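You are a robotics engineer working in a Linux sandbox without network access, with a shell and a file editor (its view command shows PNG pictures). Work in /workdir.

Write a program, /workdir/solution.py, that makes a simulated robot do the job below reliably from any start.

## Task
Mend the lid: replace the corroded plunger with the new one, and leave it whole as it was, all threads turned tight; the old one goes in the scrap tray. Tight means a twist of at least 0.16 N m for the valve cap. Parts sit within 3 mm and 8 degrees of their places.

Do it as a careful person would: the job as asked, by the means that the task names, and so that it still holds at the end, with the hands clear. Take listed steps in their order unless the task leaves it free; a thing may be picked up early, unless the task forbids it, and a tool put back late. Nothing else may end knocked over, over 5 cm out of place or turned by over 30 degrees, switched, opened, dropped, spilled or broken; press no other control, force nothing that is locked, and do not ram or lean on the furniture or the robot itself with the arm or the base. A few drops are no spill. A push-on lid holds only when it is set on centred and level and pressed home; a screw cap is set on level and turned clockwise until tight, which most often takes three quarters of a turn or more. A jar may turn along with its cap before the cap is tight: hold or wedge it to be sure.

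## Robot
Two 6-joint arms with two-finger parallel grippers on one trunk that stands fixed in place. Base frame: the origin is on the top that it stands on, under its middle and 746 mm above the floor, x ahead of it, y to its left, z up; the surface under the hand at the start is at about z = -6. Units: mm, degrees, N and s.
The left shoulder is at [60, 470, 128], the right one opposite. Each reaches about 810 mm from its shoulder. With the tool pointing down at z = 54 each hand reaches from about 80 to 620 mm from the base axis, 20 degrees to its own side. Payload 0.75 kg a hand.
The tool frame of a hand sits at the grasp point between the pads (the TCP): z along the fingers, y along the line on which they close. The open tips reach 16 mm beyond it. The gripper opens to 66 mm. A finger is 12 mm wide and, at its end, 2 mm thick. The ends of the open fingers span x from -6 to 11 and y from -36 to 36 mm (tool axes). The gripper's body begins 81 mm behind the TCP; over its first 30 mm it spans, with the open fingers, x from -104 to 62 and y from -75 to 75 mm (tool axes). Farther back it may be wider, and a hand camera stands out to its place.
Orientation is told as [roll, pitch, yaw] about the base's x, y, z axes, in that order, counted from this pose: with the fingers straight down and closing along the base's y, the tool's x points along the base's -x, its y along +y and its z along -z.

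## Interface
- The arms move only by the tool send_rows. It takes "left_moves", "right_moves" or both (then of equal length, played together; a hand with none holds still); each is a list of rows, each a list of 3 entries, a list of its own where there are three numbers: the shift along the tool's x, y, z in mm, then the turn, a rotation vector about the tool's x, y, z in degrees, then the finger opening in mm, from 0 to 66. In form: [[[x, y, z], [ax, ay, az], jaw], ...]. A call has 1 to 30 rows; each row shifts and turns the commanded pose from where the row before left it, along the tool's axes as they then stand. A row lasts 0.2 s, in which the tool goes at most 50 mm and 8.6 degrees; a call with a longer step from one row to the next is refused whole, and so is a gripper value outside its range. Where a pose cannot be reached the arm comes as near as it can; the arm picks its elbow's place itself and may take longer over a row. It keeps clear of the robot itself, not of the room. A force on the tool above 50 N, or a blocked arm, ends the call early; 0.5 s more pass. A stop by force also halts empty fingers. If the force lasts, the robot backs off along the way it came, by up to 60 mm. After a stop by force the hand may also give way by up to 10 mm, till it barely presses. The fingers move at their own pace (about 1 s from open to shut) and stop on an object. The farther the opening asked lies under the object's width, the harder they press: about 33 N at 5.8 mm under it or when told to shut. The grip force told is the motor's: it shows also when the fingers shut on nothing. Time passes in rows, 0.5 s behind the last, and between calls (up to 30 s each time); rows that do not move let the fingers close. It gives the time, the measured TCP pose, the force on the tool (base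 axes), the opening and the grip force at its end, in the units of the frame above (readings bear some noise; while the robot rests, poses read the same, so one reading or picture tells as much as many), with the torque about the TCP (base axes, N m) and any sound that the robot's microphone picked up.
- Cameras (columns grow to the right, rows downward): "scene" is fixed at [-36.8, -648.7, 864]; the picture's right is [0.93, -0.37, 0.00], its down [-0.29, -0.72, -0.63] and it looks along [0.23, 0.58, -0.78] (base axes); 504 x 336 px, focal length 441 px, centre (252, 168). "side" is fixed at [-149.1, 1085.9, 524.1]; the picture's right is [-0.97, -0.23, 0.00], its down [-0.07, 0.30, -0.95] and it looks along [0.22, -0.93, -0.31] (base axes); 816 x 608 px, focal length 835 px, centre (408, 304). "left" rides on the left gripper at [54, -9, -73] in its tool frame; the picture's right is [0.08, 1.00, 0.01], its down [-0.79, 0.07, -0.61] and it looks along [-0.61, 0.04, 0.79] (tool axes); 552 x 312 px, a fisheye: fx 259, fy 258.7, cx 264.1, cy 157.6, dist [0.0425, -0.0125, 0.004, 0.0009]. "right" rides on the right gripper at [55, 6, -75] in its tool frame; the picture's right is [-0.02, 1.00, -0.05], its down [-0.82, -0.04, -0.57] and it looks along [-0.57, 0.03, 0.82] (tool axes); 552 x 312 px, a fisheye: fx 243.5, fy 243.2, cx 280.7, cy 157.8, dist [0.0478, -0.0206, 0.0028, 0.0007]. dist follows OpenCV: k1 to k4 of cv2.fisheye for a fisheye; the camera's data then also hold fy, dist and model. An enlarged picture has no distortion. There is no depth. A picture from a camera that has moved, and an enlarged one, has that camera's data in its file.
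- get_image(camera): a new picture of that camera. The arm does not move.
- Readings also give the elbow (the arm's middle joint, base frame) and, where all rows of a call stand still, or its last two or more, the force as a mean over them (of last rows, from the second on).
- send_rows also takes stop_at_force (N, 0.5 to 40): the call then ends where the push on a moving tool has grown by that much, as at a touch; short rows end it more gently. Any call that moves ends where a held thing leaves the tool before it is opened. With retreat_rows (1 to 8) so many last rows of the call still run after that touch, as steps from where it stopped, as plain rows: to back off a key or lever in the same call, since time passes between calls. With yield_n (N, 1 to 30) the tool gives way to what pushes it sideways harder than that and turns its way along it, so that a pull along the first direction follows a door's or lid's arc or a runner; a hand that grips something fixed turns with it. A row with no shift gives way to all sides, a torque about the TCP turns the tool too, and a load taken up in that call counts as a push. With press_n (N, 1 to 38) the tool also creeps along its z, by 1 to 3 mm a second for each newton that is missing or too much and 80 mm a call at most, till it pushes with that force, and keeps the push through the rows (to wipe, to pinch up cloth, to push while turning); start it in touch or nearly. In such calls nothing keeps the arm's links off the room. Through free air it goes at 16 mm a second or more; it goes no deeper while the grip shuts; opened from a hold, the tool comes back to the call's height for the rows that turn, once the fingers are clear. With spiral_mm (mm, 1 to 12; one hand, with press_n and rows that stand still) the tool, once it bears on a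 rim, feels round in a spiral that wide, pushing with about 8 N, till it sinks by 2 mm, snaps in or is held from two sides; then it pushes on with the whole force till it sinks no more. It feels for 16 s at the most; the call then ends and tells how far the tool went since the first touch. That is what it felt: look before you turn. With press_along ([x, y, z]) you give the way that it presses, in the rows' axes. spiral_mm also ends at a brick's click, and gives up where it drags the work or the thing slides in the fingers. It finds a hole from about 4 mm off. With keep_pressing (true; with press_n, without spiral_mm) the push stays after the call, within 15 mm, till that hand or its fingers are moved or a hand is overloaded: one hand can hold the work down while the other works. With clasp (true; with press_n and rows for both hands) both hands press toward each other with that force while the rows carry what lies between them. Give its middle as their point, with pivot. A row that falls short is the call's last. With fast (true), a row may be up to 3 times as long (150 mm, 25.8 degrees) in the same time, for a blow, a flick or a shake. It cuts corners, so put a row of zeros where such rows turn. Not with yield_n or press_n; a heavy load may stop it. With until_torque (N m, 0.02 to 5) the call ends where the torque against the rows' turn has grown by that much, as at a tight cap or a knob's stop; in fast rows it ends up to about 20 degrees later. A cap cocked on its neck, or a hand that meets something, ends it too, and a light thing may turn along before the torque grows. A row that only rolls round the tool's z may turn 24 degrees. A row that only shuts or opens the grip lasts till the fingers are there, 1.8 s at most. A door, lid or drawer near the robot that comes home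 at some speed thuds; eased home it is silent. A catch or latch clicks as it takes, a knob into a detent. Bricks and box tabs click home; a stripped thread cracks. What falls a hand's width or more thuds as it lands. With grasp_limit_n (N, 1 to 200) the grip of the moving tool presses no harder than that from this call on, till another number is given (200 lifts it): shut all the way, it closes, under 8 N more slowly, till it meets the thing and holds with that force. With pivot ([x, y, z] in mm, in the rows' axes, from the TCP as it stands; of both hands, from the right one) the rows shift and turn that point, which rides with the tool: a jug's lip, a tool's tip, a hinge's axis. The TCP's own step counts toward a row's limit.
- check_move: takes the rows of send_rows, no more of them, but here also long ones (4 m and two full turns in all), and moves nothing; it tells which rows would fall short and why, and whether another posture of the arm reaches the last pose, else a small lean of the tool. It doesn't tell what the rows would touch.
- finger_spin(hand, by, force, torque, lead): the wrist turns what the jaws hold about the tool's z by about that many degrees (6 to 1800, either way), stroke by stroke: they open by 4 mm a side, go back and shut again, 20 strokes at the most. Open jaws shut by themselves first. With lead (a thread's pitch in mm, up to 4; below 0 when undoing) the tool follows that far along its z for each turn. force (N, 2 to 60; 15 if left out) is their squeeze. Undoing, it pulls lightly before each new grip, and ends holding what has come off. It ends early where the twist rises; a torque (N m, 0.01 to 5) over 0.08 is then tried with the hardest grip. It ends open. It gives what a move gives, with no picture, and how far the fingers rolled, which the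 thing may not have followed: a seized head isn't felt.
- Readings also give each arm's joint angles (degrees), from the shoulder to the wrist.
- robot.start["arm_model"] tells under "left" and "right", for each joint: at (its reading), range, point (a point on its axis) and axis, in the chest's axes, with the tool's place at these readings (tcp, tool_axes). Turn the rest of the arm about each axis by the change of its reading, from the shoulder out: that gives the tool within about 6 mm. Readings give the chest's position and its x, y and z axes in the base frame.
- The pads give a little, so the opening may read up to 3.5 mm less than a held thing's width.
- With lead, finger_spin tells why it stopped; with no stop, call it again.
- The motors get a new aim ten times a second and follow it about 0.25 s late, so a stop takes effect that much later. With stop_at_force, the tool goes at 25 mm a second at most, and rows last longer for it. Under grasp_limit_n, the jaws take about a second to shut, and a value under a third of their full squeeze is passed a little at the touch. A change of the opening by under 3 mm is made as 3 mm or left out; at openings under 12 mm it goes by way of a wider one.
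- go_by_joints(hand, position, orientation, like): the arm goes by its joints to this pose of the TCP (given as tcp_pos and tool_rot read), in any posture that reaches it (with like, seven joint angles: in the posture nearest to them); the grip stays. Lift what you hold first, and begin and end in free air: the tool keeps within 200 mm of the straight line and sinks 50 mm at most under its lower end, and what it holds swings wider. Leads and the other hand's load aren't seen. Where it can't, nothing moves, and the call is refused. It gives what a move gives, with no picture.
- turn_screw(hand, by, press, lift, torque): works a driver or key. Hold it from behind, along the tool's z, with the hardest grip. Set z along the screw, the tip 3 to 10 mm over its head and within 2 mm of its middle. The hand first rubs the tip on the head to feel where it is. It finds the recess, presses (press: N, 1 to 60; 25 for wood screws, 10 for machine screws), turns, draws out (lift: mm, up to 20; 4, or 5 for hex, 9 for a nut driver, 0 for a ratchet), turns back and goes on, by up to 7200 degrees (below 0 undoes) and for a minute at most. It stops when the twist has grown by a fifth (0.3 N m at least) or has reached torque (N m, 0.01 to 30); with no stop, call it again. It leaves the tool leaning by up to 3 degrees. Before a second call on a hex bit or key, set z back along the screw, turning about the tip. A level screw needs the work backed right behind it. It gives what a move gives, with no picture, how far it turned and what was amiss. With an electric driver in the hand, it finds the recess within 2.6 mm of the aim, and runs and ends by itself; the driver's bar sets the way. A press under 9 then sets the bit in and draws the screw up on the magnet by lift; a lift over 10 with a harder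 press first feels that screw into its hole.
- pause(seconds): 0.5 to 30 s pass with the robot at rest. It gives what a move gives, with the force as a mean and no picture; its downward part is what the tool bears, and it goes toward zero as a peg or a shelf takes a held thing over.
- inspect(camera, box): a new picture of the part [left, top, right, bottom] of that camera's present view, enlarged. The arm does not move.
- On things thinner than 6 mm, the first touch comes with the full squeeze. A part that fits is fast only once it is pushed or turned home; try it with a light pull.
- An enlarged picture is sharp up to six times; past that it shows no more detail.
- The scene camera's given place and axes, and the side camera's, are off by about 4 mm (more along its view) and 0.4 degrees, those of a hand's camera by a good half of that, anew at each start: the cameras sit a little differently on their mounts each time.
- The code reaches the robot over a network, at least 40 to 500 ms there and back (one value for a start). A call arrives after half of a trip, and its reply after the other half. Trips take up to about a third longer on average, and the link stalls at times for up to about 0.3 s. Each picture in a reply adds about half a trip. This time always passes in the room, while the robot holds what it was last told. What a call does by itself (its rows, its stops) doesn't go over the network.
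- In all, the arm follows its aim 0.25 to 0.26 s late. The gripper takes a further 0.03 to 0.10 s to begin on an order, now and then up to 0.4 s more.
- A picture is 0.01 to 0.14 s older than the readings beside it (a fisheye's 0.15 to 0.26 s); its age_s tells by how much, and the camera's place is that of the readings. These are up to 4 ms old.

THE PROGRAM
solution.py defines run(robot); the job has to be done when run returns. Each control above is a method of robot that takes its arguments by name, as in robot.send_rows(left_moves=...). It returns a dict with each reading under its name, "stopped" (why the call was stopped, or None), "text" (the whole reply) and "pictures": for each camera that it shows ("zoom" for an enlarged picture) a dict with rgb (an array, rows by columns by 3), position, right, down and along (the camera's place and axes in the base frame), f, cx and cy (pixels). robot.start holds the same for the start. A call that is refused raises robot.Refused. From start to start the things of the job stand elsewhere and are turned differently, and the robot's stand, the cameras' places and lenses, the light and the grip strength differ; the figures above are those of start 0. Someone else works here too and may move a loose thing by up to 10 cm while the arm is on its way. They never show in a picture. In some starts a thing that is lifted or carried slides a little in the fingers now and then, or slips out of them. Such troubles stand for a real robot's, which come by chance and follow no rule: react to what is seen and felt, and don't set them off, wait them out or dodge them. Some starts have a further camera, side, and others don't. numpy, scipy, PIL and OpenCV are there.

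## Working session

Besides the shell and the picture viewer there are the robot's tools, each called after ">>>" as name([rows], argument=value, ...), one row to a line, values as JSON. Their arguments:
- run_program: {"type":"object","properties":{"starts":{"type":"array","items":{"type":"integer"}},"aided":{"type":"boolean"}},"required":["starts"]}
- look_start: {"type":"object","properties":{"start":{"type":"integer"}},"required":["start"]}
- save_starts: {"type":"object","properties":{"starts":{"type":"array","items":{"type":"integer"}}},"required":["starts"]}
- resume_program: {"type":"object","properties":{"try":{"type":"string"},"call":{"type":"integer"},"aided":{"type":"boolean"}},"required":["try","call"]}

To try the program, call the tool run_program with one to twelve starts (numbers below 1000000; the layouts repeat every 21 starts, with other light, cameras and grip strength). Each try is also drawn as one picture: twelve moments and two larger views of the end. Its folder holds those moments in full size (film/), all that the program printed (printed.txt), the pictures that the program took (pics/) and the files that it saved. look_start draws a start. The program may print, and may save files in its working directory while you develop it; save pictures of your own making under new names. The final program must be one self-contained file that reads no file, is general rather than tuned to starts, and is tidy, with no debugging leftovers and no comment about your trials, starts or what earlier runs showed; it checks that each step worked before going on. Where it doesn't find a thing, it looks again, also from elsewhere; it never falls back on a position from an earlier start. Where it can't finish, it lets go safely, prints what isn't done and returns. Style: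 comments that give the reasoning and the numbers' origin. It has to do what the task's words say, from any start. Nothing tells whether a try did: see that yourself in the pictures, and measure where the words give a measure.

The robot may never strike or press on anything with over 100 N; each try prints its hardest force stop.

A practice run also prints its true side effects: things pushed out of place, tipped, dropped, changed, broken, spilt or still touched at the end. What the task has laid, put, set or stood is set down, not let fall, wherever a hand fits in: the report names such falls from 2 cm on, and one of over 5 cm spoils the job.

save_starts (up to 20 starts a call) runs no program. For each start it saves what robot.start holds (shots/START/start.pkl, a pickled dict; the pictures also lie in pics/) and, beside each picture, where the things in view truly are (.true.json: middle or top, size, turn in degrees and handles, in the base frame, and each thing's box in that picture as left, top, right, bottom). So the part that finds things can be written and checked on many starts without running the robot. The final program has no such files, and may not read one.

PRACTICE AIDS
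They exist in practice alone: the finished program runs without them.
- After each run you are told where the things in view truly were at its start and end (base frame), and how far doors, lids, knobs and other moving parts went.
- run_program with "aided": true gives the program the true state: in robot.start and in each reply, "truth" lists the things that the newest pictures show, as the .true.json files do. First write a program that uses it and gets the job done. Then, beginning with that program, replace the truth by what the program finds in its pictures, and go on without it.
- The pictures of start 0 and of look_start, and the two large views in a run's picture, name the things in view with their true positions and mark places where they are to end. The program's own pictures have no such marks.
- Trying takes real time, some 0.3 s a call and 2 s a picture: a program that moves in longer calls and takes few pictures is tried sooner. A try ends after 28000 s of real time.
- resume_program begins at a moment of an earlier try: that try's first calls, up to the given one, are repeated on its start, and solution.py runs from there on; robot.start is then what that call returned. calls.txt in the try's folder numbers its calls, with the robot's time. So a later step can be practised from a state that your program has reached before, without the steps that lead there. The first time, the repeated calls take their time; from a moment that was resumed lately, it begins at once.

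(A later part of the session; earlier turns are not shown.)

```bash
cd /workdir && cat src/60_job.py
```

```text
class Job(Bench):
    """The repair itself."""

    SWEEP = 150.0   # the wrist rolls this far either way from its middle; its stops are at 175
    SLIDE = 6.0     # pads that have slid this far down the cap take a new grip, before their tips meet the lid
    TIGHT = 0.3     # N m: nearly twice the 0.16 that is asked, as the reading scatters by 0.04

    def __init__(self, robot):
        super().__init__(robot)
        self.press = 6.0    # N on the cap while it turns: the table's friction then holds the lid
        self.tight = False

    def do(self):
        self.find_lid()
        self.find_tray()
        self.find(self.new)
        self.bring(self.cap, TABLE)
        self.bring(self.old, TRAY)
        self.bring(self.new, VALVE)
        for attempt in range(3):
            self.bring(self.cap, VALVE)
            try:
                return self.tighten()
            except Trouble as trouble:
                self.recover(self.cap, trouble)
        raise Trouble("the valve cap does not come tight")

    def bring(self, part, goal):
        """Move a part to its goal step by step. Each step starts from where the part has been seen to be."""
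        troubles = 0
        for _ in range(30):
            if part.place == goal:
                return
            dbg('==', part.name, part.place, '->', goal)
            try:
                if part.place == LOST:
                    self.trace(part)
                elif part.place == VALVE:
                    self.take_off(part)
                elif part.place != HELD:
                    self.pick(part)
                elif goal == TABLE or not self.can_deliver(part):
                    self.set_down(part)
                elif goal == TRAY:
                    self.scrap(part)
                else:
                    self.put_on(part)
            except Trouble as trouble:
                troubles += 1
                if troubles > 7:
                    raise
                self.recover(part, trouble)
        raise Trouble(f"the {part.name} cannot be got {goal}")

    def recover(self, part, trouble):
        """Back off after a step that failed, keeping hold of a part that is still in the fingers."""
        print("Trying again:", trouble)
        hand = self.hand
        if hand.held is None or part.place != HELD or hand.width < 4:
            hand.release()
            part.place = LOST if part.place == HELD else part.place
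        hand.glide(hand.over(hand.pos), step=10.0)
        if isinstance(trouble, LidMoved):
            self.view_lid(hand)
            if part.place == VALVE:
                self.check_valve(part)

    def destination(self, part):
        return self.tray if part is self.old else self.valve()

    def can_deliver(self, part):
        """The hand has to reach, and what goes on the valve has to point along the fingers, within 15 degrees."""
        return self.hand.serves(self.destination(part)) and (part is self.old or self.hand.held.rot[2, 2] < -0.966)

    def check_valve(self, part):
        """See whether the part is on the valve: the lid has to fit the picture better with it than without.
        The camera looks along the lid's radius, as from the side a higher valve looks like a turned lid."""
        hand, pos = self.use(self.hand), self.valve(part.home + part.height) + 30 * UP
        hand.jaw = OPEN
        hand.travel(pos, self.easiest_yaw(part, pos, lambda yaw: 8.0 * heading(yaw) @ self.lid.rot[:, 0]))
        view, rim = self.watch_rim()
        found = []
        for part.place in (LOST, VALVE):
            found.append((self.fit_lid(view, rim, part), (part.place, self.lid)))
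        part.place, self.lid = best(found)[1]
        return part.place == VALVE

    def trace(self, part):
        """Look for a part that is gone. If it fell, it may have landed on the valve."""
        if part.pose or not self.hand.serves(self.valve()) or not self.check_valve(part):
            self.find(part)

    def easiest_yaw(self, part, pos, dislike):
        """The yaw at which the working hand has most room at pos; dislike(yaw) decides among equals."""
        for yaw in sorted(range(0, 360, 10), key=lambda yaw: self.crowding(part, pos, yaw, 0.0) + dislike(yaw)):
            if self.hand.serves(pos, yaw):
                return yaw
        raise Trouble(f"the {self.hand.hand} arm does not reach {pos.round()}")

    def yaw_at_valve(self, part):
        """With the lid lying across the picture, the fingers hide least of it."""
        pos, across = self.valve() + 20 * UP, self.lid.rot[:, 0]
        return self.easiest_yaw(part, pos, lambda yaw: 5 * abs(heading(yaw) @ across) + abs(self.hand.roll(pos, yaw)) / 40)

    def choose_grip(self, part, pose, hands, first_look=False, most=np.inf):
        """The best way to take the part from the table, as (cost, hand, yaw, lean).

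        The gripper clears the table from a lean of -40 to one of 50, so one grip can turn a part by a right
        angle: from its side onto its foot, or from its head onto its side. Other grips only move it."""
        axis, ways = pose.rot[:, 2], []
        for yaw in np.arange(0.0, 360.0, 15.0) if abs(axis[2]) > 0.7 else bearing(axis) + np.arange(0.0, 360.0, 90.0):
            for lean in (0.0, -20.0, 25.0, -40.0, 50.0):
                held = axis @ tool_axes(yaw, lean)
                if first_look or axis[2] > 0.7 or part is self.old:
                    cost = 15.0 + abs(lean) / 2 if lean else 0.0
                elif axis[2] < -0.7:
                    cost = 0.0 if abs(lean) > 30 else 8.0 + abs(lean)
                else:
                    cost = 0.0 if abs(held[1]) < 0.7 and -45 < lean_for(held) < 55 else 8.0 + abs(lean) / 2
                cost += 20.0 * abs(held[1])   # end to end only where a finger cannot get beside it
                if cost < most:
                    pos = part.tcp_for(pose, yaw, lean)
                    cost += self.crowding(part, pos, yaw, lean)
                    ways += [(cost + extra + abs(hand.roll(pos, yaw)) / 100
                              - 3.0 * (abs(wrap(yaw - hand.yaw)) < 8 and lean == hand.lean), hand, yaw, lean, pos)
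                             for hand, extra in hands]
        for cost, hand, yaw, lean, pos in sorted(ways, key=lambda way: way[0]):
            if cost < most and hand.serves(pos, yaw, lean):
                return cost, hand, yaw, lean
        return most, None, 0.0, 0.0

    def pick(self, part):
        """Take a part from the table. It is looked at afresh at each stop, as someone may have moved it."""
        hands = [(hand, 12.0 * (not hand.serves(self.destination(part))) + norm(part.pose.pos - hand.shoulder) / 100)
                 for hand in self.hands]
        for look in range(5):
            cost, hand, yaw, lean = self.choose_grip(part, part.pose, hands, first_look=look == 0, most=150.0)
            dbg('plan', round(cost, 1), hand and hand.hand, yaw, lean)
            if hand is None:
                part.place = LOST
                raise Trouble(f"no hand can get at the {part.name}")
            if look and hand is self.hand and abs(wrap(yaw - hand.yaw)) < 8 and lean == hand.lean:
                break
            self.use(hand).jaw = OPEN
            hand.travel(part.tcp_for(part.pose, yaw, lean) + 40 * UP, yaw, lean)
            self.spot(part)
            if part is self.old and self.in_tray(part):
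                part.place = TRAY
                return
            if lean < 30:
                self.table.see(hand.look(), hand.level, part.pose)
        across = np.ptp(part.pose.hull() @ tool_axes(yaw, lean)[:, 1])
        hand.jaw = min(max(part.opening, across + 18.0), OPEN)
        hand.glide(part.tcp_for(part.pose, yaw, lean) + (part.radius + 14) * UP, yaw, lean, step=5.0)
        self.spot(part)
        pos = part.tcp_for(part.pose, yaw, lean)
        if norm((pos - hand.pos) * FLAT) > 9:
            raise Trouble(f"the {part.name} has moved")
        if abs(part.pose.rot[2, 2]) > 0.7:
            hand.settle(pos)
        else:   # the fingertips have to get under the middle of a part that lies on its side: feel for the table
            hand.settle(pos + 4 * UP)
            hand.lower(pos - 7 * UP)
        hand.grip(part.pose)
        part.place, part.pose = HELD, None
        hand.glide(hand.pos + 30 * UP, step=6.0)
        hand.check_load()

    def choose_spot(self, part, lean):
        """Where and at what yaw to put the held part down, so that it can well be taken again: (TCP, yaw, pose)."""
        hand, taker = self.hand, self.hand_for(self.destination(part))
        taker = hand if hand.serves(self.destination(part)) else taker
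        spots = MIDDLE * FLAT + hand.level * UP + grid((140, 20), (340, 20), (0, 1))
        room = np.minimum(self.table.to_thing[self.table.at(spots)], norm(spots - self.lid.pos) - 75 * self.lid.scale)
        for other in self.parts:
            if other.place == TABLE:
                room = np.minimum(room, norm(spots - other.pose.middle()) - 35)
        costs = np.maximum(50 - room, 0) / 2 + norm(spots - self.destination(part)) / 50
        lowest, choice = 60.0, None
        for spot, cost in sorted(zip(spots[room > 22], costs[room > 22]), key=lambda pair: pair[1]):
            for roll in (0, -30, 30, -60, 60, -90, 90, -120, 120, -145, 145):
                yaw = hand.azimuth(spot) - roll
                pose = hand.held.carried(0.0, tool_axes(yaw, lean))
                pos = spot - pose.middle() * FLAT - pose.hull()[:, 2].min() * UP
                total = cost + self.crowding(part, pos, yaw, lean)
                if total < lowest - 1 and hand.serves(pos, yaw, lean):
                    total += max(self.choose_grip(part, pose.nudged(pos), [(taker, 0.0)], most=8.0)[0] - 2, 0) * 4
                    if total < lowest:
                        lowest, choice = total, (pos, yaw, pose.nudged(pos))
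            if cost > lowest - 1:
                break
        dbg('spot for', part.name, lowest, choice and choice[:2], lean)
        if choice is None:
            raise Trouble(f"there is no room to put the {part.name} down")
        return choice

    def set_down(self, part):
        """Put the held part on the table: on its foot if the wrist can lean so, otherwise on its side."""
        axis = self.hand.held.rot[:, 2]
        lean = lean_for(axis) if abs(axis[1]) < 0.7 else 0.0
        if not -48 < lean < 58:
            lean = np.clip((lean + 175.0) % 180.0 - 85.0, -40.0, 50.0)
        pos, yaw, pose = self.choose_spot(part, lean)
        self.hand.travel(pos + 20 * UP, yaw, lean)
        self.let_down(part, pose.middle(), 0.0)

    def let_down(self, part, point, floor):
        """Lower the held part at point till it touches, let go, and see where it stays."""
        hand, upright = self.hand, self.hand.held.carried(0.0, self.hand.rot).rot[2, 2] > 0.9
        hand.check_load()
        lean = np.clip(lean_for(hand.held.rot[:, 2]), -48.0, 58.0) if upright and not floor else hand.lean
        pose = hand.held.carried(0.0, tool_axes(hand.yaw, lean))
        pos = (point - pose.middle()) * FLAT + (hand.level + floor - pose.hull()[:, 2].min()) * UP
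        hand.settle(pos + 7 * UP, lean=lean, within=3.0)
        if not hand.lower(pos - 14 * UP):
            raise Trouble(f"the {part.name} touches nothing where it should")
        dbg('touch', hand.pos - pos, truth=True)
        part.place, part.pose = TABLE, hand.held.carried(hand.pos, hand.rot)
        hand.release()
        hand.glide(hand.pos + 35 * UP, step=6.0)
        hand.fingers(OPEN)
        self.spot(part, floor)

    def in_tray(self, part):
        """Whether the hand's camera shows the tray's red round the part."""
        view, middle = self.hand.look(), part.pose.middle()
        tray = tray_in(view, self.hand.level, self.lid)
        tones, seen = view.tones(middle + 20 * heading(np.arange(0, 360, 10.0)))
        dbg('in tray', tray, middle, (tones[seen] @ RED > 0.37).mean(), seen.sum())
        return tray is not None and norm(tray - middle) < 75 and (tones[seen] @ RED > 0.37).sum() > 0.45 * seen.sum()

    def scrap(self, part):
        hand = self.hand
        for _ in range(4):   # the tray may have been moved: follow it till the hand is over its middle
            yaw = self.easiest_yaw(part, self.tray + 45 * UP, lambda yaw: abs(wrap(yaw - hand.yaw)) / 40)
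            hand.travel(hand.over(self.tray), yaw)
            tray = tray_in(hand.look(), hand.level, self.lid)
            dbg('tray', tray, truth=True)
            if tray is None:
                self.set_down(part)
                return self.find_tray()
            moved, self.tray = norm((tray - self.tray) * FLAT), tray
            if moved < 15:
                break
        hand.glide(self.tray + 65 * UP, step=15.0)
        self.let_down(part, self.tray, 4.0)   # the tray's floor is 4 thick
        if self.in_tray(part):
            part.place = TRAY

    def grip_on_valve(self, part, yaw):
        """Bring the open fingers round the part on the valve."""
        hand, top = self.hand, part.home + part.height
        hand.jaw = OPEN
        if norm(hand.pos - self.valve(top)) < 15:   # they are round it already
            hand.spin(hand.roll(hand.pos, yaw) - hand.roll(hand.pos, hand.yaw))
        else:
            hand.travel(self.valve(top) + 30 * UP, yaw)
        self.watch_lid()
        if norm((self.valve() - hand.pos) * FLAT) > 10:
            hand.travel(self.valve(top) + 30 * UP, yaw)
            self.watch_lid()
        if part is self.cap:   # 1 mm off the wrist's axis, so that it turns true and is still well on the pads
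            pos = self.valve(top + part.rise) - tool_axes(yaw, 0.0) @ [1.0, 0.0, -1.0]
        else:                  # with the fingertips 4 mm above the seat, or they would take the seat
            pos = self.valve() - tool_axes(yaw, 0.0) @ [2.5, 0.0, TIP + 4.0]
        hand.jaw = part.opening
        hand.settle(pos, yaw)

    def lifts_free(self):
        """Lift what the fingers hold on the valve by 7 mm and see that the lid stays down; if not, put it back."""
        hand, pos, before = self.hand, self.hand.pos, self.valve()
        hand.glide(pos + 7 * UP, step=2.0)
        with suppress(LidMoved):
            if self.watch_rim(tilt=2.0)[1].at([VALVE_X, 0, SEAT_TOP])[2] - before[2] < (hand.pos - pos)[2] / 2:
                return True
        hand.lower(pos)
        hand.release()
        return False

    def take_off(self, part):
        hand = self.use(self.hand_for(self.valve(), self.destination(part)))
        if part is self.cap:
            self.unscrew()
        else:
            self.grip_on_valve(part, self.yaw_at_valve(part))
            hand.grip(self.on_valve(part))
            if not self.lifts_free():
                raise Trouble(f"the lid comes up with the {part.name}")
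        part.place, part.pose = HELD, None
        hand.glide(hand.pos + (part.mouth - part.home + 4) * UP, step=3.0)
        hand.check_load()

    def lid_turned(self):
        """Whether the lid has gone round with the gripped cap. If so it is turned back, and pressed harder."""
        middle, axis = self.watch_rim()[1].pos, self.hand.held.carried(self.hand.pos, self.hand.rot).pos
        angle = wrap(bearing(axis - middle) - bearing(self.lid.rot[:, 0]))
        dbg('lid turned', angle, truth=True)
        if abs(angle) > 9:
            self.hand.push(0.0)
            self.hand.spin(angle, 4.0)
            self.press = min(self.press + 4.0, 14.0)   # at about 20 N the pads slide down the cap
        return abs(angle) > 9

    def unscrew(self):
        """Turn the cap off in strokes. Its thread has under three turns, so four strokes should free it."""
        hand, turned = self.hand, 0.0
        for _ in range(12):
            self.grip_on_valve(self.cap, hand.azimuth(self.valve()) - self.SWEEP)
            hand.grip(self.on_valve(self.cap))
            lowest = hand.pos[2] - self.SLIDE
            hand.push(self.press)
            hand.spin(-20.0, 4.0)
            dbg('break', hand.twist, hand.force[2], hand.pos[2] - lowest, truth=True)
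            if self.cap.rise > 2.0 or not self.lid_turned():
                while hand.pos[2] > lowest and hand.roll(hand.pos, hand.yaw) > 60.0 - self.SWEEP:
                    hand.spin(-70.0, 12.0)
                    turned += 70.0
            dbg('stroke', turned, hand.pos[2] - lowest, hand.twist, hand.width, truth=True)
            hand.push(0.0)
            if turned < 1000.0:
                hand.release()
            elif self.lifts_free():
                return
        raise Trouble("the valve cap does not come off")

    def put_on(self, part):
        """Lower the held part onto the valve. The camera judges its place along the tool's x least well,
        so if it lands on the rim, the next tries lie a little to either side along that axis."""
        hand, yaw = self.hand, self.yaw_at_valve(part)

        def tcp(height, aside=0.0):
            axes = tool_axes(yaw, lean_for(hand.held.rot[:, 2]))
            return self.valve(height) + aside * heading(yaw) - axes @ hand.held.pos

        hand.travel(tcp(part.mouth + 22), yaw)
        self.watch_lid()
        for aside in (0.0, 0.0, 1.8, -1.8):
            hand.glide(tcp(part.mouth + 14), yaw, lean_for(hand.held.rot[:, 2]), step=5.0)
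            self.watch_lid()
            hand.check_load()
            if not self.can_deliver(part):
                return
            hand.settle(tcp(part.mouth + 4, aside), yaw, lean_for(hand.held.rot[:, 2]))
            dbg('aligned', hand.pos - tcp(part.mouth + 4, aside), truth=True)
            hand.lower(tcp(part.home - 5, aside))
            dbg('down', hand.pos - tcp(part.home), truth=True)
            if hand.pos[2] < tcp(part.home + 8)[2]:
                break
            hand.glide(hand.pos * FLAT + tcp(part.mouth + 8) * UP, step=3.0)
        else:
            self.set_down(part)   # a new grip may sit better
            raise Trouble(f"the {part.name} does not go onto the valve")
        hand.release()
        part.place = VALVE
        hand.glide(hand.pos + 25 * UP, step=5.0)
        if not self.check_valve(part):
            raise Trouble(f"the {part.name} did not stay on the valve")
        if part is self.new and part.rise > 2.5:
            self.take_off(part)
            raise Trouble(f"the {part.name} does not go right into its seat")

    def twists(self, count):
        """The torque readings after each of so many small clockwise steps."""
        for _ in range(count):
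            self.hand.spin(2.5, 2.0)
            yield self.hand.twist

    def tighten(self):
        """Turn the cap on in strokes till it takes the torque, and see that it is right down on its nut."""
        hand = self.use(self.hand if self.hand.serves(self.valve()) else self.hand_for(self.valve()))
        for _ in range(10):
            self.grip_on_valve(self.cap, hand.azimuth(self.valve()) + self.SWEEP)
            idle = np.mean(list(self.twists(4)))   # the wrist's own friction
            hand.grip(self.on_valve(self.cap))
            lowest, tight = hand.pos[2] - self.SLIDE, False
            hand.push(self.press)
            while not tight and hand.pos[2] > lowest and hand.roll(hand.pos, hand.yaw) < self.SWEEP - 30:
                left = self.SWEEP - 20 - hand.roll(hand.pos, hand.yaw)
                # The stop acts 0.3 s late, which at 4 degrees a row adds about 0.15 N m.
                stopped = hand.spin(min(left, 70.0), 4.0, until_torque=0.15)
                dbg('turn', round(hand.roll(hand.pos, hand.yaw)), idle, hand.twist, stopped, hand.pos, truth=True)
                if stopped or hand.twist - idle > 0.15:
                    hand.push(self.press)
                    felt = []
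                    for twist in self.twists(10):
                        felt.append(twist - idle)
                        if np.mean(felt[-2:]) > self.TIGHT:
                            break
                    # Where the pads or the lid slip first, a steady 0.22 is enough too.
                    tight = np.mean(felt[-2:]) > self.TIGHT or np.mean(felt[-5:]) > 0.22
                    dbg('felt', np.round(felt, 2), tight, truth=True)
                    if not tight and self.lid_turned():
                        break
            hand.push(0.0)
            hand.release()
            if tight:
                if self.check_valve(self.cap) and self.cap.rise < 2.2:
                    self.tight = True
                    return
                self.bring(self.cap, TABLE)
                raise Trouble("the valve cap jammed before it was down")
        raise Trouble("the valve cap does not take its thread")

    def finish(self):
        """Put down what is still held and take the hands clear."""
        for part in self.parts:
            if part.place == HELD:
                with suppress(Trouble):
                    self.set_down(part)
        for hand in self.hands:
            with suppress(Trouble):
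                if hand.jaw == 0:
                    hand.release()
                hand.park()


def run(robot):
    job = Job(robot)
    try:
        job.do()
        print("Done: the new plunger is in, the valve cap is tight, and the corroded plunger is in the scrap tray.")
    except (Trouble, robot.Refused) as trouble:
        print(f"Not done: {trouble}.")
    job.finish()
    if not job.tight:
        print("; ".join(f"the {part.name} is {part.place}" for part in job.parts) + "; the cap has not been tightened.")
```

```bash
cd /workdir && cat runs/026_start2/dbg.txt | cut -c1-260
```

```text
14 18s lid_from 0.97 0.87 [170.9  55.3  20.6] 1.0 
15 18s tray [  66.5 -162.2   -6. ] 
18 18s find new plunger 0.57 [216.3 216.5  -6. ] [0.74, 0.22] 
18 18s == valve cap on the valve -> on the table 
22 26s lid_from 0.9 0.76 [177.2  64.6  -3.8] 1.03 
26 31s lid_from 0.65 0.19 [-47.6 -50.2 -37.5] 1.03 
27 31s lid_from 0.86 0.81 [184.   65.9  -2.8] 1.03 
28 31s eye [ 0.2  1.2 -2.4] 0.8 
28 31s trued left [-3.2 -0.5 -0.1] 153.9 [188.7  66.3  -3.8]   T: L[190,63,14] y-97 t0 C[186,26,37] y116 t0 O[186,26,34] y-97 t0 N[223,215,7] y-101 t0 T[67,-163,4] y-103 t0
31 41s lid 0.92 0.84 valve [183.9  28.7  37.8] yaw -96.3 rise 0.0 
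38 51s grip 28.1 28.52 [ 0.1  0.3 32.5] [ 0. -0. -1.] 
40 55s break -0.09 11.3 5.7   T: L[192,62,14] y-98 t0 C[187,25,37] y134 t0 O[187,25,34] y-98 t0
41 55s lid turned 0.32 
45 63s stroke 280.0 5.5 -0.17 28.1   T: L[193,64,14] y-97 t0 C[188,27,38] y55 t0 O[188,27,34] y-97 t0
49 70s lid 0.94 0.79 valve [188.1  31.4  37.4] yaw -95.8 rise 1.4   T: L[193,65,14] y-97 t0 C[189,28,38] y55 t0 O[189,28,34] y-97 t0
57 80s grip 27.4 28.43 [ 0.6  0.8 33.6] [ 0. -0. -1.] 
59 84s break -0.17 7.7 5.9   T: L[194,66,14] y-96 t0 C[190,29,39] y74 t0 O[190,29,34] y-96 t0
60 84s lid turned 1.28 
64 92s stroke 560.0 6.2 -0.19 26.8   T: L[195,66,14] y-96 t0 C[191,30,40] y-2 t0 O[191,30,34] y-96 t0
68 99s lid 0.94 0.76 valve [190.   31.8  38. ] yaw -95.2 rise 2.8 
79 112s settle [ 0.9 -0.3  1.1] 
88 122s settle [ 0.9 -0.6  0.7] 
100 137s grip 27.4 28.43 [-0.6 -0.2 34.2] [ 0.  0. -1.] 
102 140s break -0.12 7.1 5.8   T: L[194,65,14] y-96 t0 C[191,29,40] y16 t0 O[190,28,34] y-96 t0
106 148s stroke 840.0 5.8 -0.11 26.8   T: L[195,66,14] y-95 t0 C[192,29,41] y-68 t0 O[192,29,34] y-95 t0
110 155s lid 0.94 0.83 valve [191.   32.4  37.6] yaw -94.5 rise 4.2 
120 168s grip 27.7 28.31 [-0.2 -0.4 32.7] [ 0.  0. -1.] 
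122 171s break -0.13 8.4 6.0   T: C[192,29,41] y-49 t0
126 179s stroke 1120.0 6.1 -0.19 27.7   T: L[196,65,14] y-95 t0 C[193,29,42] y-129 t1 O[192,28,34] y-95 t0
131 186s load [-0.2 -0.  32.7] -> [ 1.   0.1 32.1] [-0.4  0.2] 0.95 [0.2 0.3 0.3 0.3 0.5 0.7 0.5 0.4 0.4 0.3 0.1] 
131 186s == valve cap in a hand -> on the table 
131 186s spot for valve cap 2.14 (array([224.2, -60.1,  28.4]), -162.68784203377373) 0.43 
137 199s load [ 1.   0.1 32.1] -> [ 1.   0.  32.2] [-0.6  0.2] 0.96 [0.3 0.4 0.4 0.4 0.6 1.  0.5 0.4 0.3 0.3 0.1] 
152 217s touch [-0.2 -0.1  0.9]   T: C[225,-64,10] y-8 t0 O[193,28,34] y-94 t0
156 222s spot valve cap 0.83 [224.2 -60.5  14. ] [0. 0. 1.] level -3.8 
156 222s == corroded plunger on the valve -> in the scrap tray 
164 238s lid_from 0.96 0.81 [211.7  64.5 -13.1] 1.03 
168 243s lid_from 0.93 0.79 [206.1  65.  -14.4] 1.03 
169 243s eye [-1.6 -2.8  4. ] 0.94 
169 243s trued right [ 2.8 -0.   0.6] 153.83 [197.5  66.1  -9.7] 
171 247s lid 0.9 0.81 valve [194.5  28.8  31.9] yaw -95.1 rise 0.0 
178 255s settle [ 0.9 -0.2  0.6] 
186 265s grip 13.0 14.36 [ 2.1  0.5 34.4] [-0. -0. -1.] 
190 269s load [ 2.1  0.  34.4] -> [ 2.2  0.1 35.8] [-0.4 -0.3] 0.81 [0.4 0.5 0.5 0.6 0.6 0.9 0.6 0.6 0.5 0.5 0.5] 
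190 269s == corroded plunger in a hand -> in the scrap tray 
194 275s tray [  71.6 -171.2   -9.7]   T: L[195,62,14] y-95 t0 O[65,-166,80] y-94 t0
196 277s load [ 2.2  0.1 35.8] -> [ 2.3  0.1 35.7] [-0.4 -0.2] 0.79 [0.4 0.5 0.5 0.6 0.7 0.9 0.7 0.5 0.3 0.3 0.3] 
210 293s touch [0.2 2.  0.1]   T: O[69,-168,11] y-93 t0
214 298s spot corroded plunger 0.79 [  72.4 -169.1    8.7] [0. 0. 1.] level -9.7 
215 298s in tray [  74.7 -157.2   -9.7] [  72.4 -169.1    8.7] 1.0 36 
215 298s == new plunger on the table -> on the valve 
215 298s plan 4.0 left 15.0 0.0 
222 312s spot new plunger 0.87 [220.3 217.4   9.7] [-0.  0.  1.] level -3.8 
223 312s plan 1.0 left 15.0 0.0 
225 314s spot new plunger 0.88 [220.5 217.6   9.6] [-0.  0.  1.] level -3.8 
231 322s grip 13.0 14.32 [ 2.5  0.1 32.7] [-0.  0. -1.] 
233 324s load [ 2.5 -0.  32.7] -> [ 1.8 -0.2 33. ] [0.  0.8] 0.84 [0.5 0.5 0.5 0.4 0.6 0.9 0.6 0.6 0.3 0.2 0.2] 
233 324s == new plunger in a hand -> on the valve 
237 331s lid 0.93 0.81 valve [190.4  28.5  37.2] yaw -93.4 rise 0.0   T: N[197,24,66] y-36 t1
239 333s lid 0.9 0.77 valve [190.1  28.7  37.8] yaw -93.3 rise 0.0   T: N[193,26,61] y-36 t1
240 333s load [ 1.8 -0.2 33. ] -> [ 1.7 -0.  33. ] [0.1 0.6] 0.84 [0.4 0.5 0.4 0.5 0.6 0.9 0.6 0.5 0.3 0.4 0.3] 
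248 343s aligned [-0.6 -0.2  0.5]   T: N[191,25,54] y-36 t1
265 362s down [ 1.2 -0.9 -0.3]   T: L[196,61,14] y-95 t0 N[192,24,34] y-36 t2
269 367s lid 0.9 0.64 valve [190.9  27.2  38. ] yaw -93.2 rise 0.0   T: L[195,61,14] y-95 t0 N[192,24,34] y-36 t0
269 367s lid 0.9 0.8 valve [190.7  27.1  37.9] yaw -93.4 rise 2.1 
269 367s == valve cap on the table -> on the valve 
269 367s plan 2.3 right 0.0 0.0 
276 381s spot valve cap 0.93 [225.9 -64.1   8.5] [0. 0. 1.] level -9.7 
277 381s plan 4.7 right 75.0 0.0 
281 388s spot valve cap 0.87 [226.5 -64.6   8.7] [-0.  0.  1.] level -9.7 
282 388s plan 1.7 right 75.0 0.0 
284 391s spot valve cap 0.8 [226.6 -64.8   8.8] [-0. -0.  1.] level -9.7 
291 400s grip 27.7 28.14 [ 1.7  0.  31.2] [ 0. -0. -1.] 
293 402s load [ 1.7  0.  31.2] -> [ 1.8 -0.1 31.8] [0.  0.1] 0.93 [0.2 0.2 0.4 0.5 0.6 0.9 0.5 0.4 0.3 0.1 0.1] 
293 402s == valve cap in a hand -> on the valve 
297 407s lid 0.9 0.82 valve [194.5  24.4  31.7] yaw -95.2 rise 0.0   T: C[191,27,94] y7 t0
299 409s lid 0.89 0.85 valve [194.5  23.6  31. ] yaw -95.1 rise 0.0   T: C[193,24,79] y7 t0
300 409s load [ 1.8 -0.1 31.8] -> [ 1.7 -0.  31.9] [-0.1  0.1] 0.88 [0.2 0.3 0.4 0.4 0.6 0.9 0.5 0.3 0.3 0.1 0.1] 
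306 417s aligned [ 0.3 -0.6  0.6]   T: C[193,22,69] y7 t0
328 442s down [-0.   2.2  5.3]   T: L[195,63,14] y-94 t0 C[192,26,41] y7 t0 N[192,26,34] y-35 t0
332 447s lid 0.91 0.46 valve [194.6  25.9  31.9] yaw -94.9 rise 0.0   T: L[195,62,14] y-94 t0 C[192,26,42] y7 t0
332 447s lid 0.91 0.84 valve [194.4  25.9  31.9] yaw -95.0 rise 4.2 
336 456s lid 0.97 0.81 valve [194.7  27.   32.1] yaw -95.1 rise 5.6 
349 472s grip 27.4 28.3 [ 1.6 -2.1 29.4] [ 0.  0. -1.] 
351 479s turn -71 0.09 0.14 None [194.7  23.9  52. ]   T: L[196,60,14] y-94 t0 C[193,24,41] y-64 t0 N[193,24,34] y-35 t0
352 484s turn -1 0.09 0.19 None [195.1  24.2  51.9]   T: L[196,61,14] y-95 t0 C[193,24,41] y-134 t0 N[193,24,34] y-36 t0
353 488s turn 69 0.09 0.17 None [195.1  23.9  51.4]   T: L[196,60,14] y-95 t0 C[193,24,41] y154 t0
354 492s turn 130 0.09 0.17 None [194.8  23.3  50.8]   T: L[196,60,14] y-96 t0 C[193,23,40] y92 t0 N[192,24,34] y-37 t0
358 498s lid 0.8 0.68 valve [195.   24.2  32.2] yaw -95.6 rise 3.5 
371 515s grip 27.9 28.28 [ 1.2 -2.2 32. ] [ 0.  0. -1.] 
373 524s turn -72 0.12 0.13 None [195.2  22.2  52.9]   T: L[198,58,14] y-95 t0 C[194,21,40] y24 t0 N[194,22,34] y-36 t0
374 528s turn -2 0.12 0.13 None [195.8  21.7  52.4]   T: L[197,57,14] y-96 t0 C[194,20,40] y-46 t0 N[194,21,34] y-37 t0
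375 532s turn 68 0.12 0.16 None [196.8  21.2  51.9]   T: C[193,20,39] y-116 t0 N[193,21,34] y-37 t0
376 536s turn 130 0.12 0.16 None [196.7  20.8  51.5]   T: L[198,58,14] y-96 t0 C[194,21,39] y-178 t0 N[194,22,34] y-37 t0
380 543s lid 0.84 0.79 valve [196.   21.1  32.4] yaw -97.3 rise 1.4   T: L[198,57,14] y-96 t0 C[194,21,39] y-177 t0 N[194,21,34] y-37 t0
393 560s grip 26.8 28.25 [ 1.7 -0.3 30.8] [ 0.  0. -1.] 
395 567s turn -71 0.13 0.16 None [194.9  20.5  49.6]   T: L[199,56,14] y-97 t0 C[194,19,39] y112 t0 N[194,20,34] y-38 t0
396 571s turn -1 0.13 0.13 None [196.7  20.6  49.4]   T: L[199,55,14] y-97 t0 C[194,18,39] y42 t0 N[194,19,34] y-38 t0
397 576s turn 68 0.13 0.16 None [197.3  18.9  49. ]   T: L[198,55,14] y-97 t0 C[193,18,38] y-28 t0 N[193,19,34] y-38 t0
398 580s turn 130 0.13 0.14 None [196.9  18.9  48.6]   T: L[199,57,14] y-98 t0 C[194,20,38] y-90 t0 N[193,21,34] y-39 t0
402 586s lid 0.83 0.84 valve [195.9  20.6  32.1] yaw -98.4 rise 0.7   T: C[194,20,38] y-91 t0 N[194,21,34] y-39 t0
415 602s grip 27.9 28.17 [ 2.4 -0.6 31.9] [ 0. -0. -1.] 
417 610s turn -71 0.11 0.14 None [194.6  19.   49.6]   T: L[200,54,14] y-98 t0 C[195,17,38] y-160 t0 N[195,18,34] y-39 t0
418 615s turn -1 0.11 0.11 None [196.1  18.9  49.3]   T: L[199,52,14] y-98 t0 C[193,16,37] y130 t0 N[193,16,34] y-39 t0
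419 619s turn 69 0.11 0.16 None [196.9  17.1  48.8]   T: L[198,53,14] y-99 t0 C[192,16,37] y60 t0 N[192,17,34] y-40 t0
420 623s turn 130 0.11 0.15 None [196.2  18.2  48.2]   T: L[199,57,14] y-100 t0 C[192,20,37] y-1 t0 N[192,21,34] y-41 t0
424 630s lid 0.86 0.88 valve [195.   21.4  32. ] yaw -101.1 rise 0.0   T: C[193,21,37] y-1 t0
439 649s grip 26.6 28.07 [ 1.5 -0.1 32.2] [ 0. -0. -1.] 
441 657s turn -71 0.12 0.11 None [193.6  20.5  49. ]   T: L[199,56,14] y-100 t0 C[193,19,37] y-71 t0 N[193,20,34] y-41 t0
442 662s turn -1 0.12 0.2 None [194.1  20.2  48.7]   T: L[207,53,14] y-114 t0 C[192,19,36] y-140 t0 N[192,20,34] y-55 t0
443 668s turn 69 0.12 0.24 None [193.9  20.4  48.4]   T: L[228,18,14] y177 t0 C[191,20,36] y151 t0 N[192,21,34] y-124 t0
444 672s turn 130 0.12 0.28 None [193.7  20.6  48.2]   T: L[208,-11,14] y118 t0 C[191,22,36] y90 t0 N[192,21,34] y177 t0
455 685s felt [0.1 0.1 0.1 0.1 0.1 0.2 0.1 0.1 0.1 0.1] False   T: L[196,-15,14] y96 t0 C[192,22,36] y65 t0 N[193,22,34] y155 t0
456 685s PRINT Trying again: the lid is not where it was 
463 697s lid_from 0.95 0.89 [197.5 -13.4  -8.9] 1.03 
466 706s lid 0.88 0.38 valve [193.7  23.1  31.9] yaw 94.8 rise 0.0 
466 706s lid 0.88 0.74 valve [193.9  23.4  31.7] yaw 94.6 rise 0.0 
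471 720s lid 0.95 0.86 valve [194.4  23.2  31.9] yaw 94.8 rise -0.7 
482 735s grip 27.4 27.98 [ 2.5 -2.6 28.2] [-0.  0. -1.] 
484 743s turn -71 0.12 0.29 None [194.1  19.9  44. ]   T: L[162,-1,14] y32 t0 C[194,18,36] y1 t0 N[193,18,34] y91 t0
495 756s felt [0.1 0.1 0.1 0.1 0.1 0.1 0.1 0.  0.1 0.1] False   T: L[157,13,14] y9 t0 C[194,18,36] y-22 t0 N[193,18,34] y69 t0
496 756s lid turned -86.72 
502 768s lid 0.93 0.87 valve [197.7  22.4  32.1] yaw 94.9 rise -0.7   T: L[199,-15,14] y96 t0 C[196,22,36] y64 t0 N[196,21,34] y155 t0
515 784s grip 27.4 27.81 [ 0.6 -1.7 32.1] [ 0.  0. -1.] 
517 793s turn -71 0.11 0.24 None [198.4  21.4  47.2]   T: L[168,-2,14] y39 t0 C[197,21,36] y2 t0 N[197,20,34] y98 t0
518 797s turn -1 0.11 0.29 None [198.5  21.2  47. ]   T: L[164,39,14] y-31 t0 C[196,20,36] y-68 t0 N[195,20,34] y29 t0
529 810s felt [0.2 0.1 0.2 0.2 0.2 0.2 0.1 0.1 0.2 0.2] False   T: L[175,52,14] y-54 t0 C[197,22,36] y-91 t0 N[196,22,34] y5 t0
530 810s PRINT Trying again: the lid is not where it was 
536 818s lid_from 0.94 0.87 [178.9  52.3  -9.1] 1.03 
539 824s lid 0.89 0.36 valve [198.5  22.   31.9] yaw -55.9 rise 0.0 
539 824s lid 0.89 0.81 valve [199.2  22.2  31.5] yaw -55.1 rise 0.7 
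543 831s lid 0.96 0.77 valve [198.6  22.5  31.7] yaw -55.4 rise -0.7 
553 844s grip 27.9 28.35 [ 1.1 -2.4 29.7] [ 0.  0. -1.] 
555 854s turn -72 0.14 0.28 None [199.5  19.2  41.4]   T: L[206,55,14] y-104 t0 C[198,19,36] y-140 t0 N[197,19,34] y-44 t0
556 858s turn -1 0.14 0.24 None [198.7  19.   41. ]   T: L[233,22,14] y-174 t0 C[196,18,36] y149 t0 N[197,18,34] y-114 t0
557 863s turn 68 0.14 0.3 None [198.1  19.2  40.8]   T: L[212,-14,14] y117 t0 C[195,19,36] y80 t0 N[196,19,34] y176 t0
568 876s felt [0.2 0.2 0.2 0.2 0.1 0.2 0.2 0.1 0.2 0.2] False   T: L[196,-17,14] y93 t0 C[194,20,36] y56 t0 N[194,20,34] y153 t0
569 876s PRINT Trying again: the lid is not where it was 
576 886s lid_from 0.98 0.87 [198.3 -15.8  -9.3] 1.03 
579 895s lid 0.89 0.39 valve [196.1  21.2  31.9] yaw 92.2 rise 0.0   T: L[197,-17,14] y93 t0 C[194,20,36] y57 t0 N[194,19,34] y155 t0
579 895s lid 0.89 0.75 valve [196.   21.4  31.6] yaw 92.3 rise 0.0 
579 895s PRINT Not done: the valve cap does not come tight. 
584 906s PRINT the valve cap is on the valve; the corroded plunger is in the scrap tray; the new plunger is on the valve; the cap has not been tightened. 
584 906s END 73 pics, cpu 31 
```

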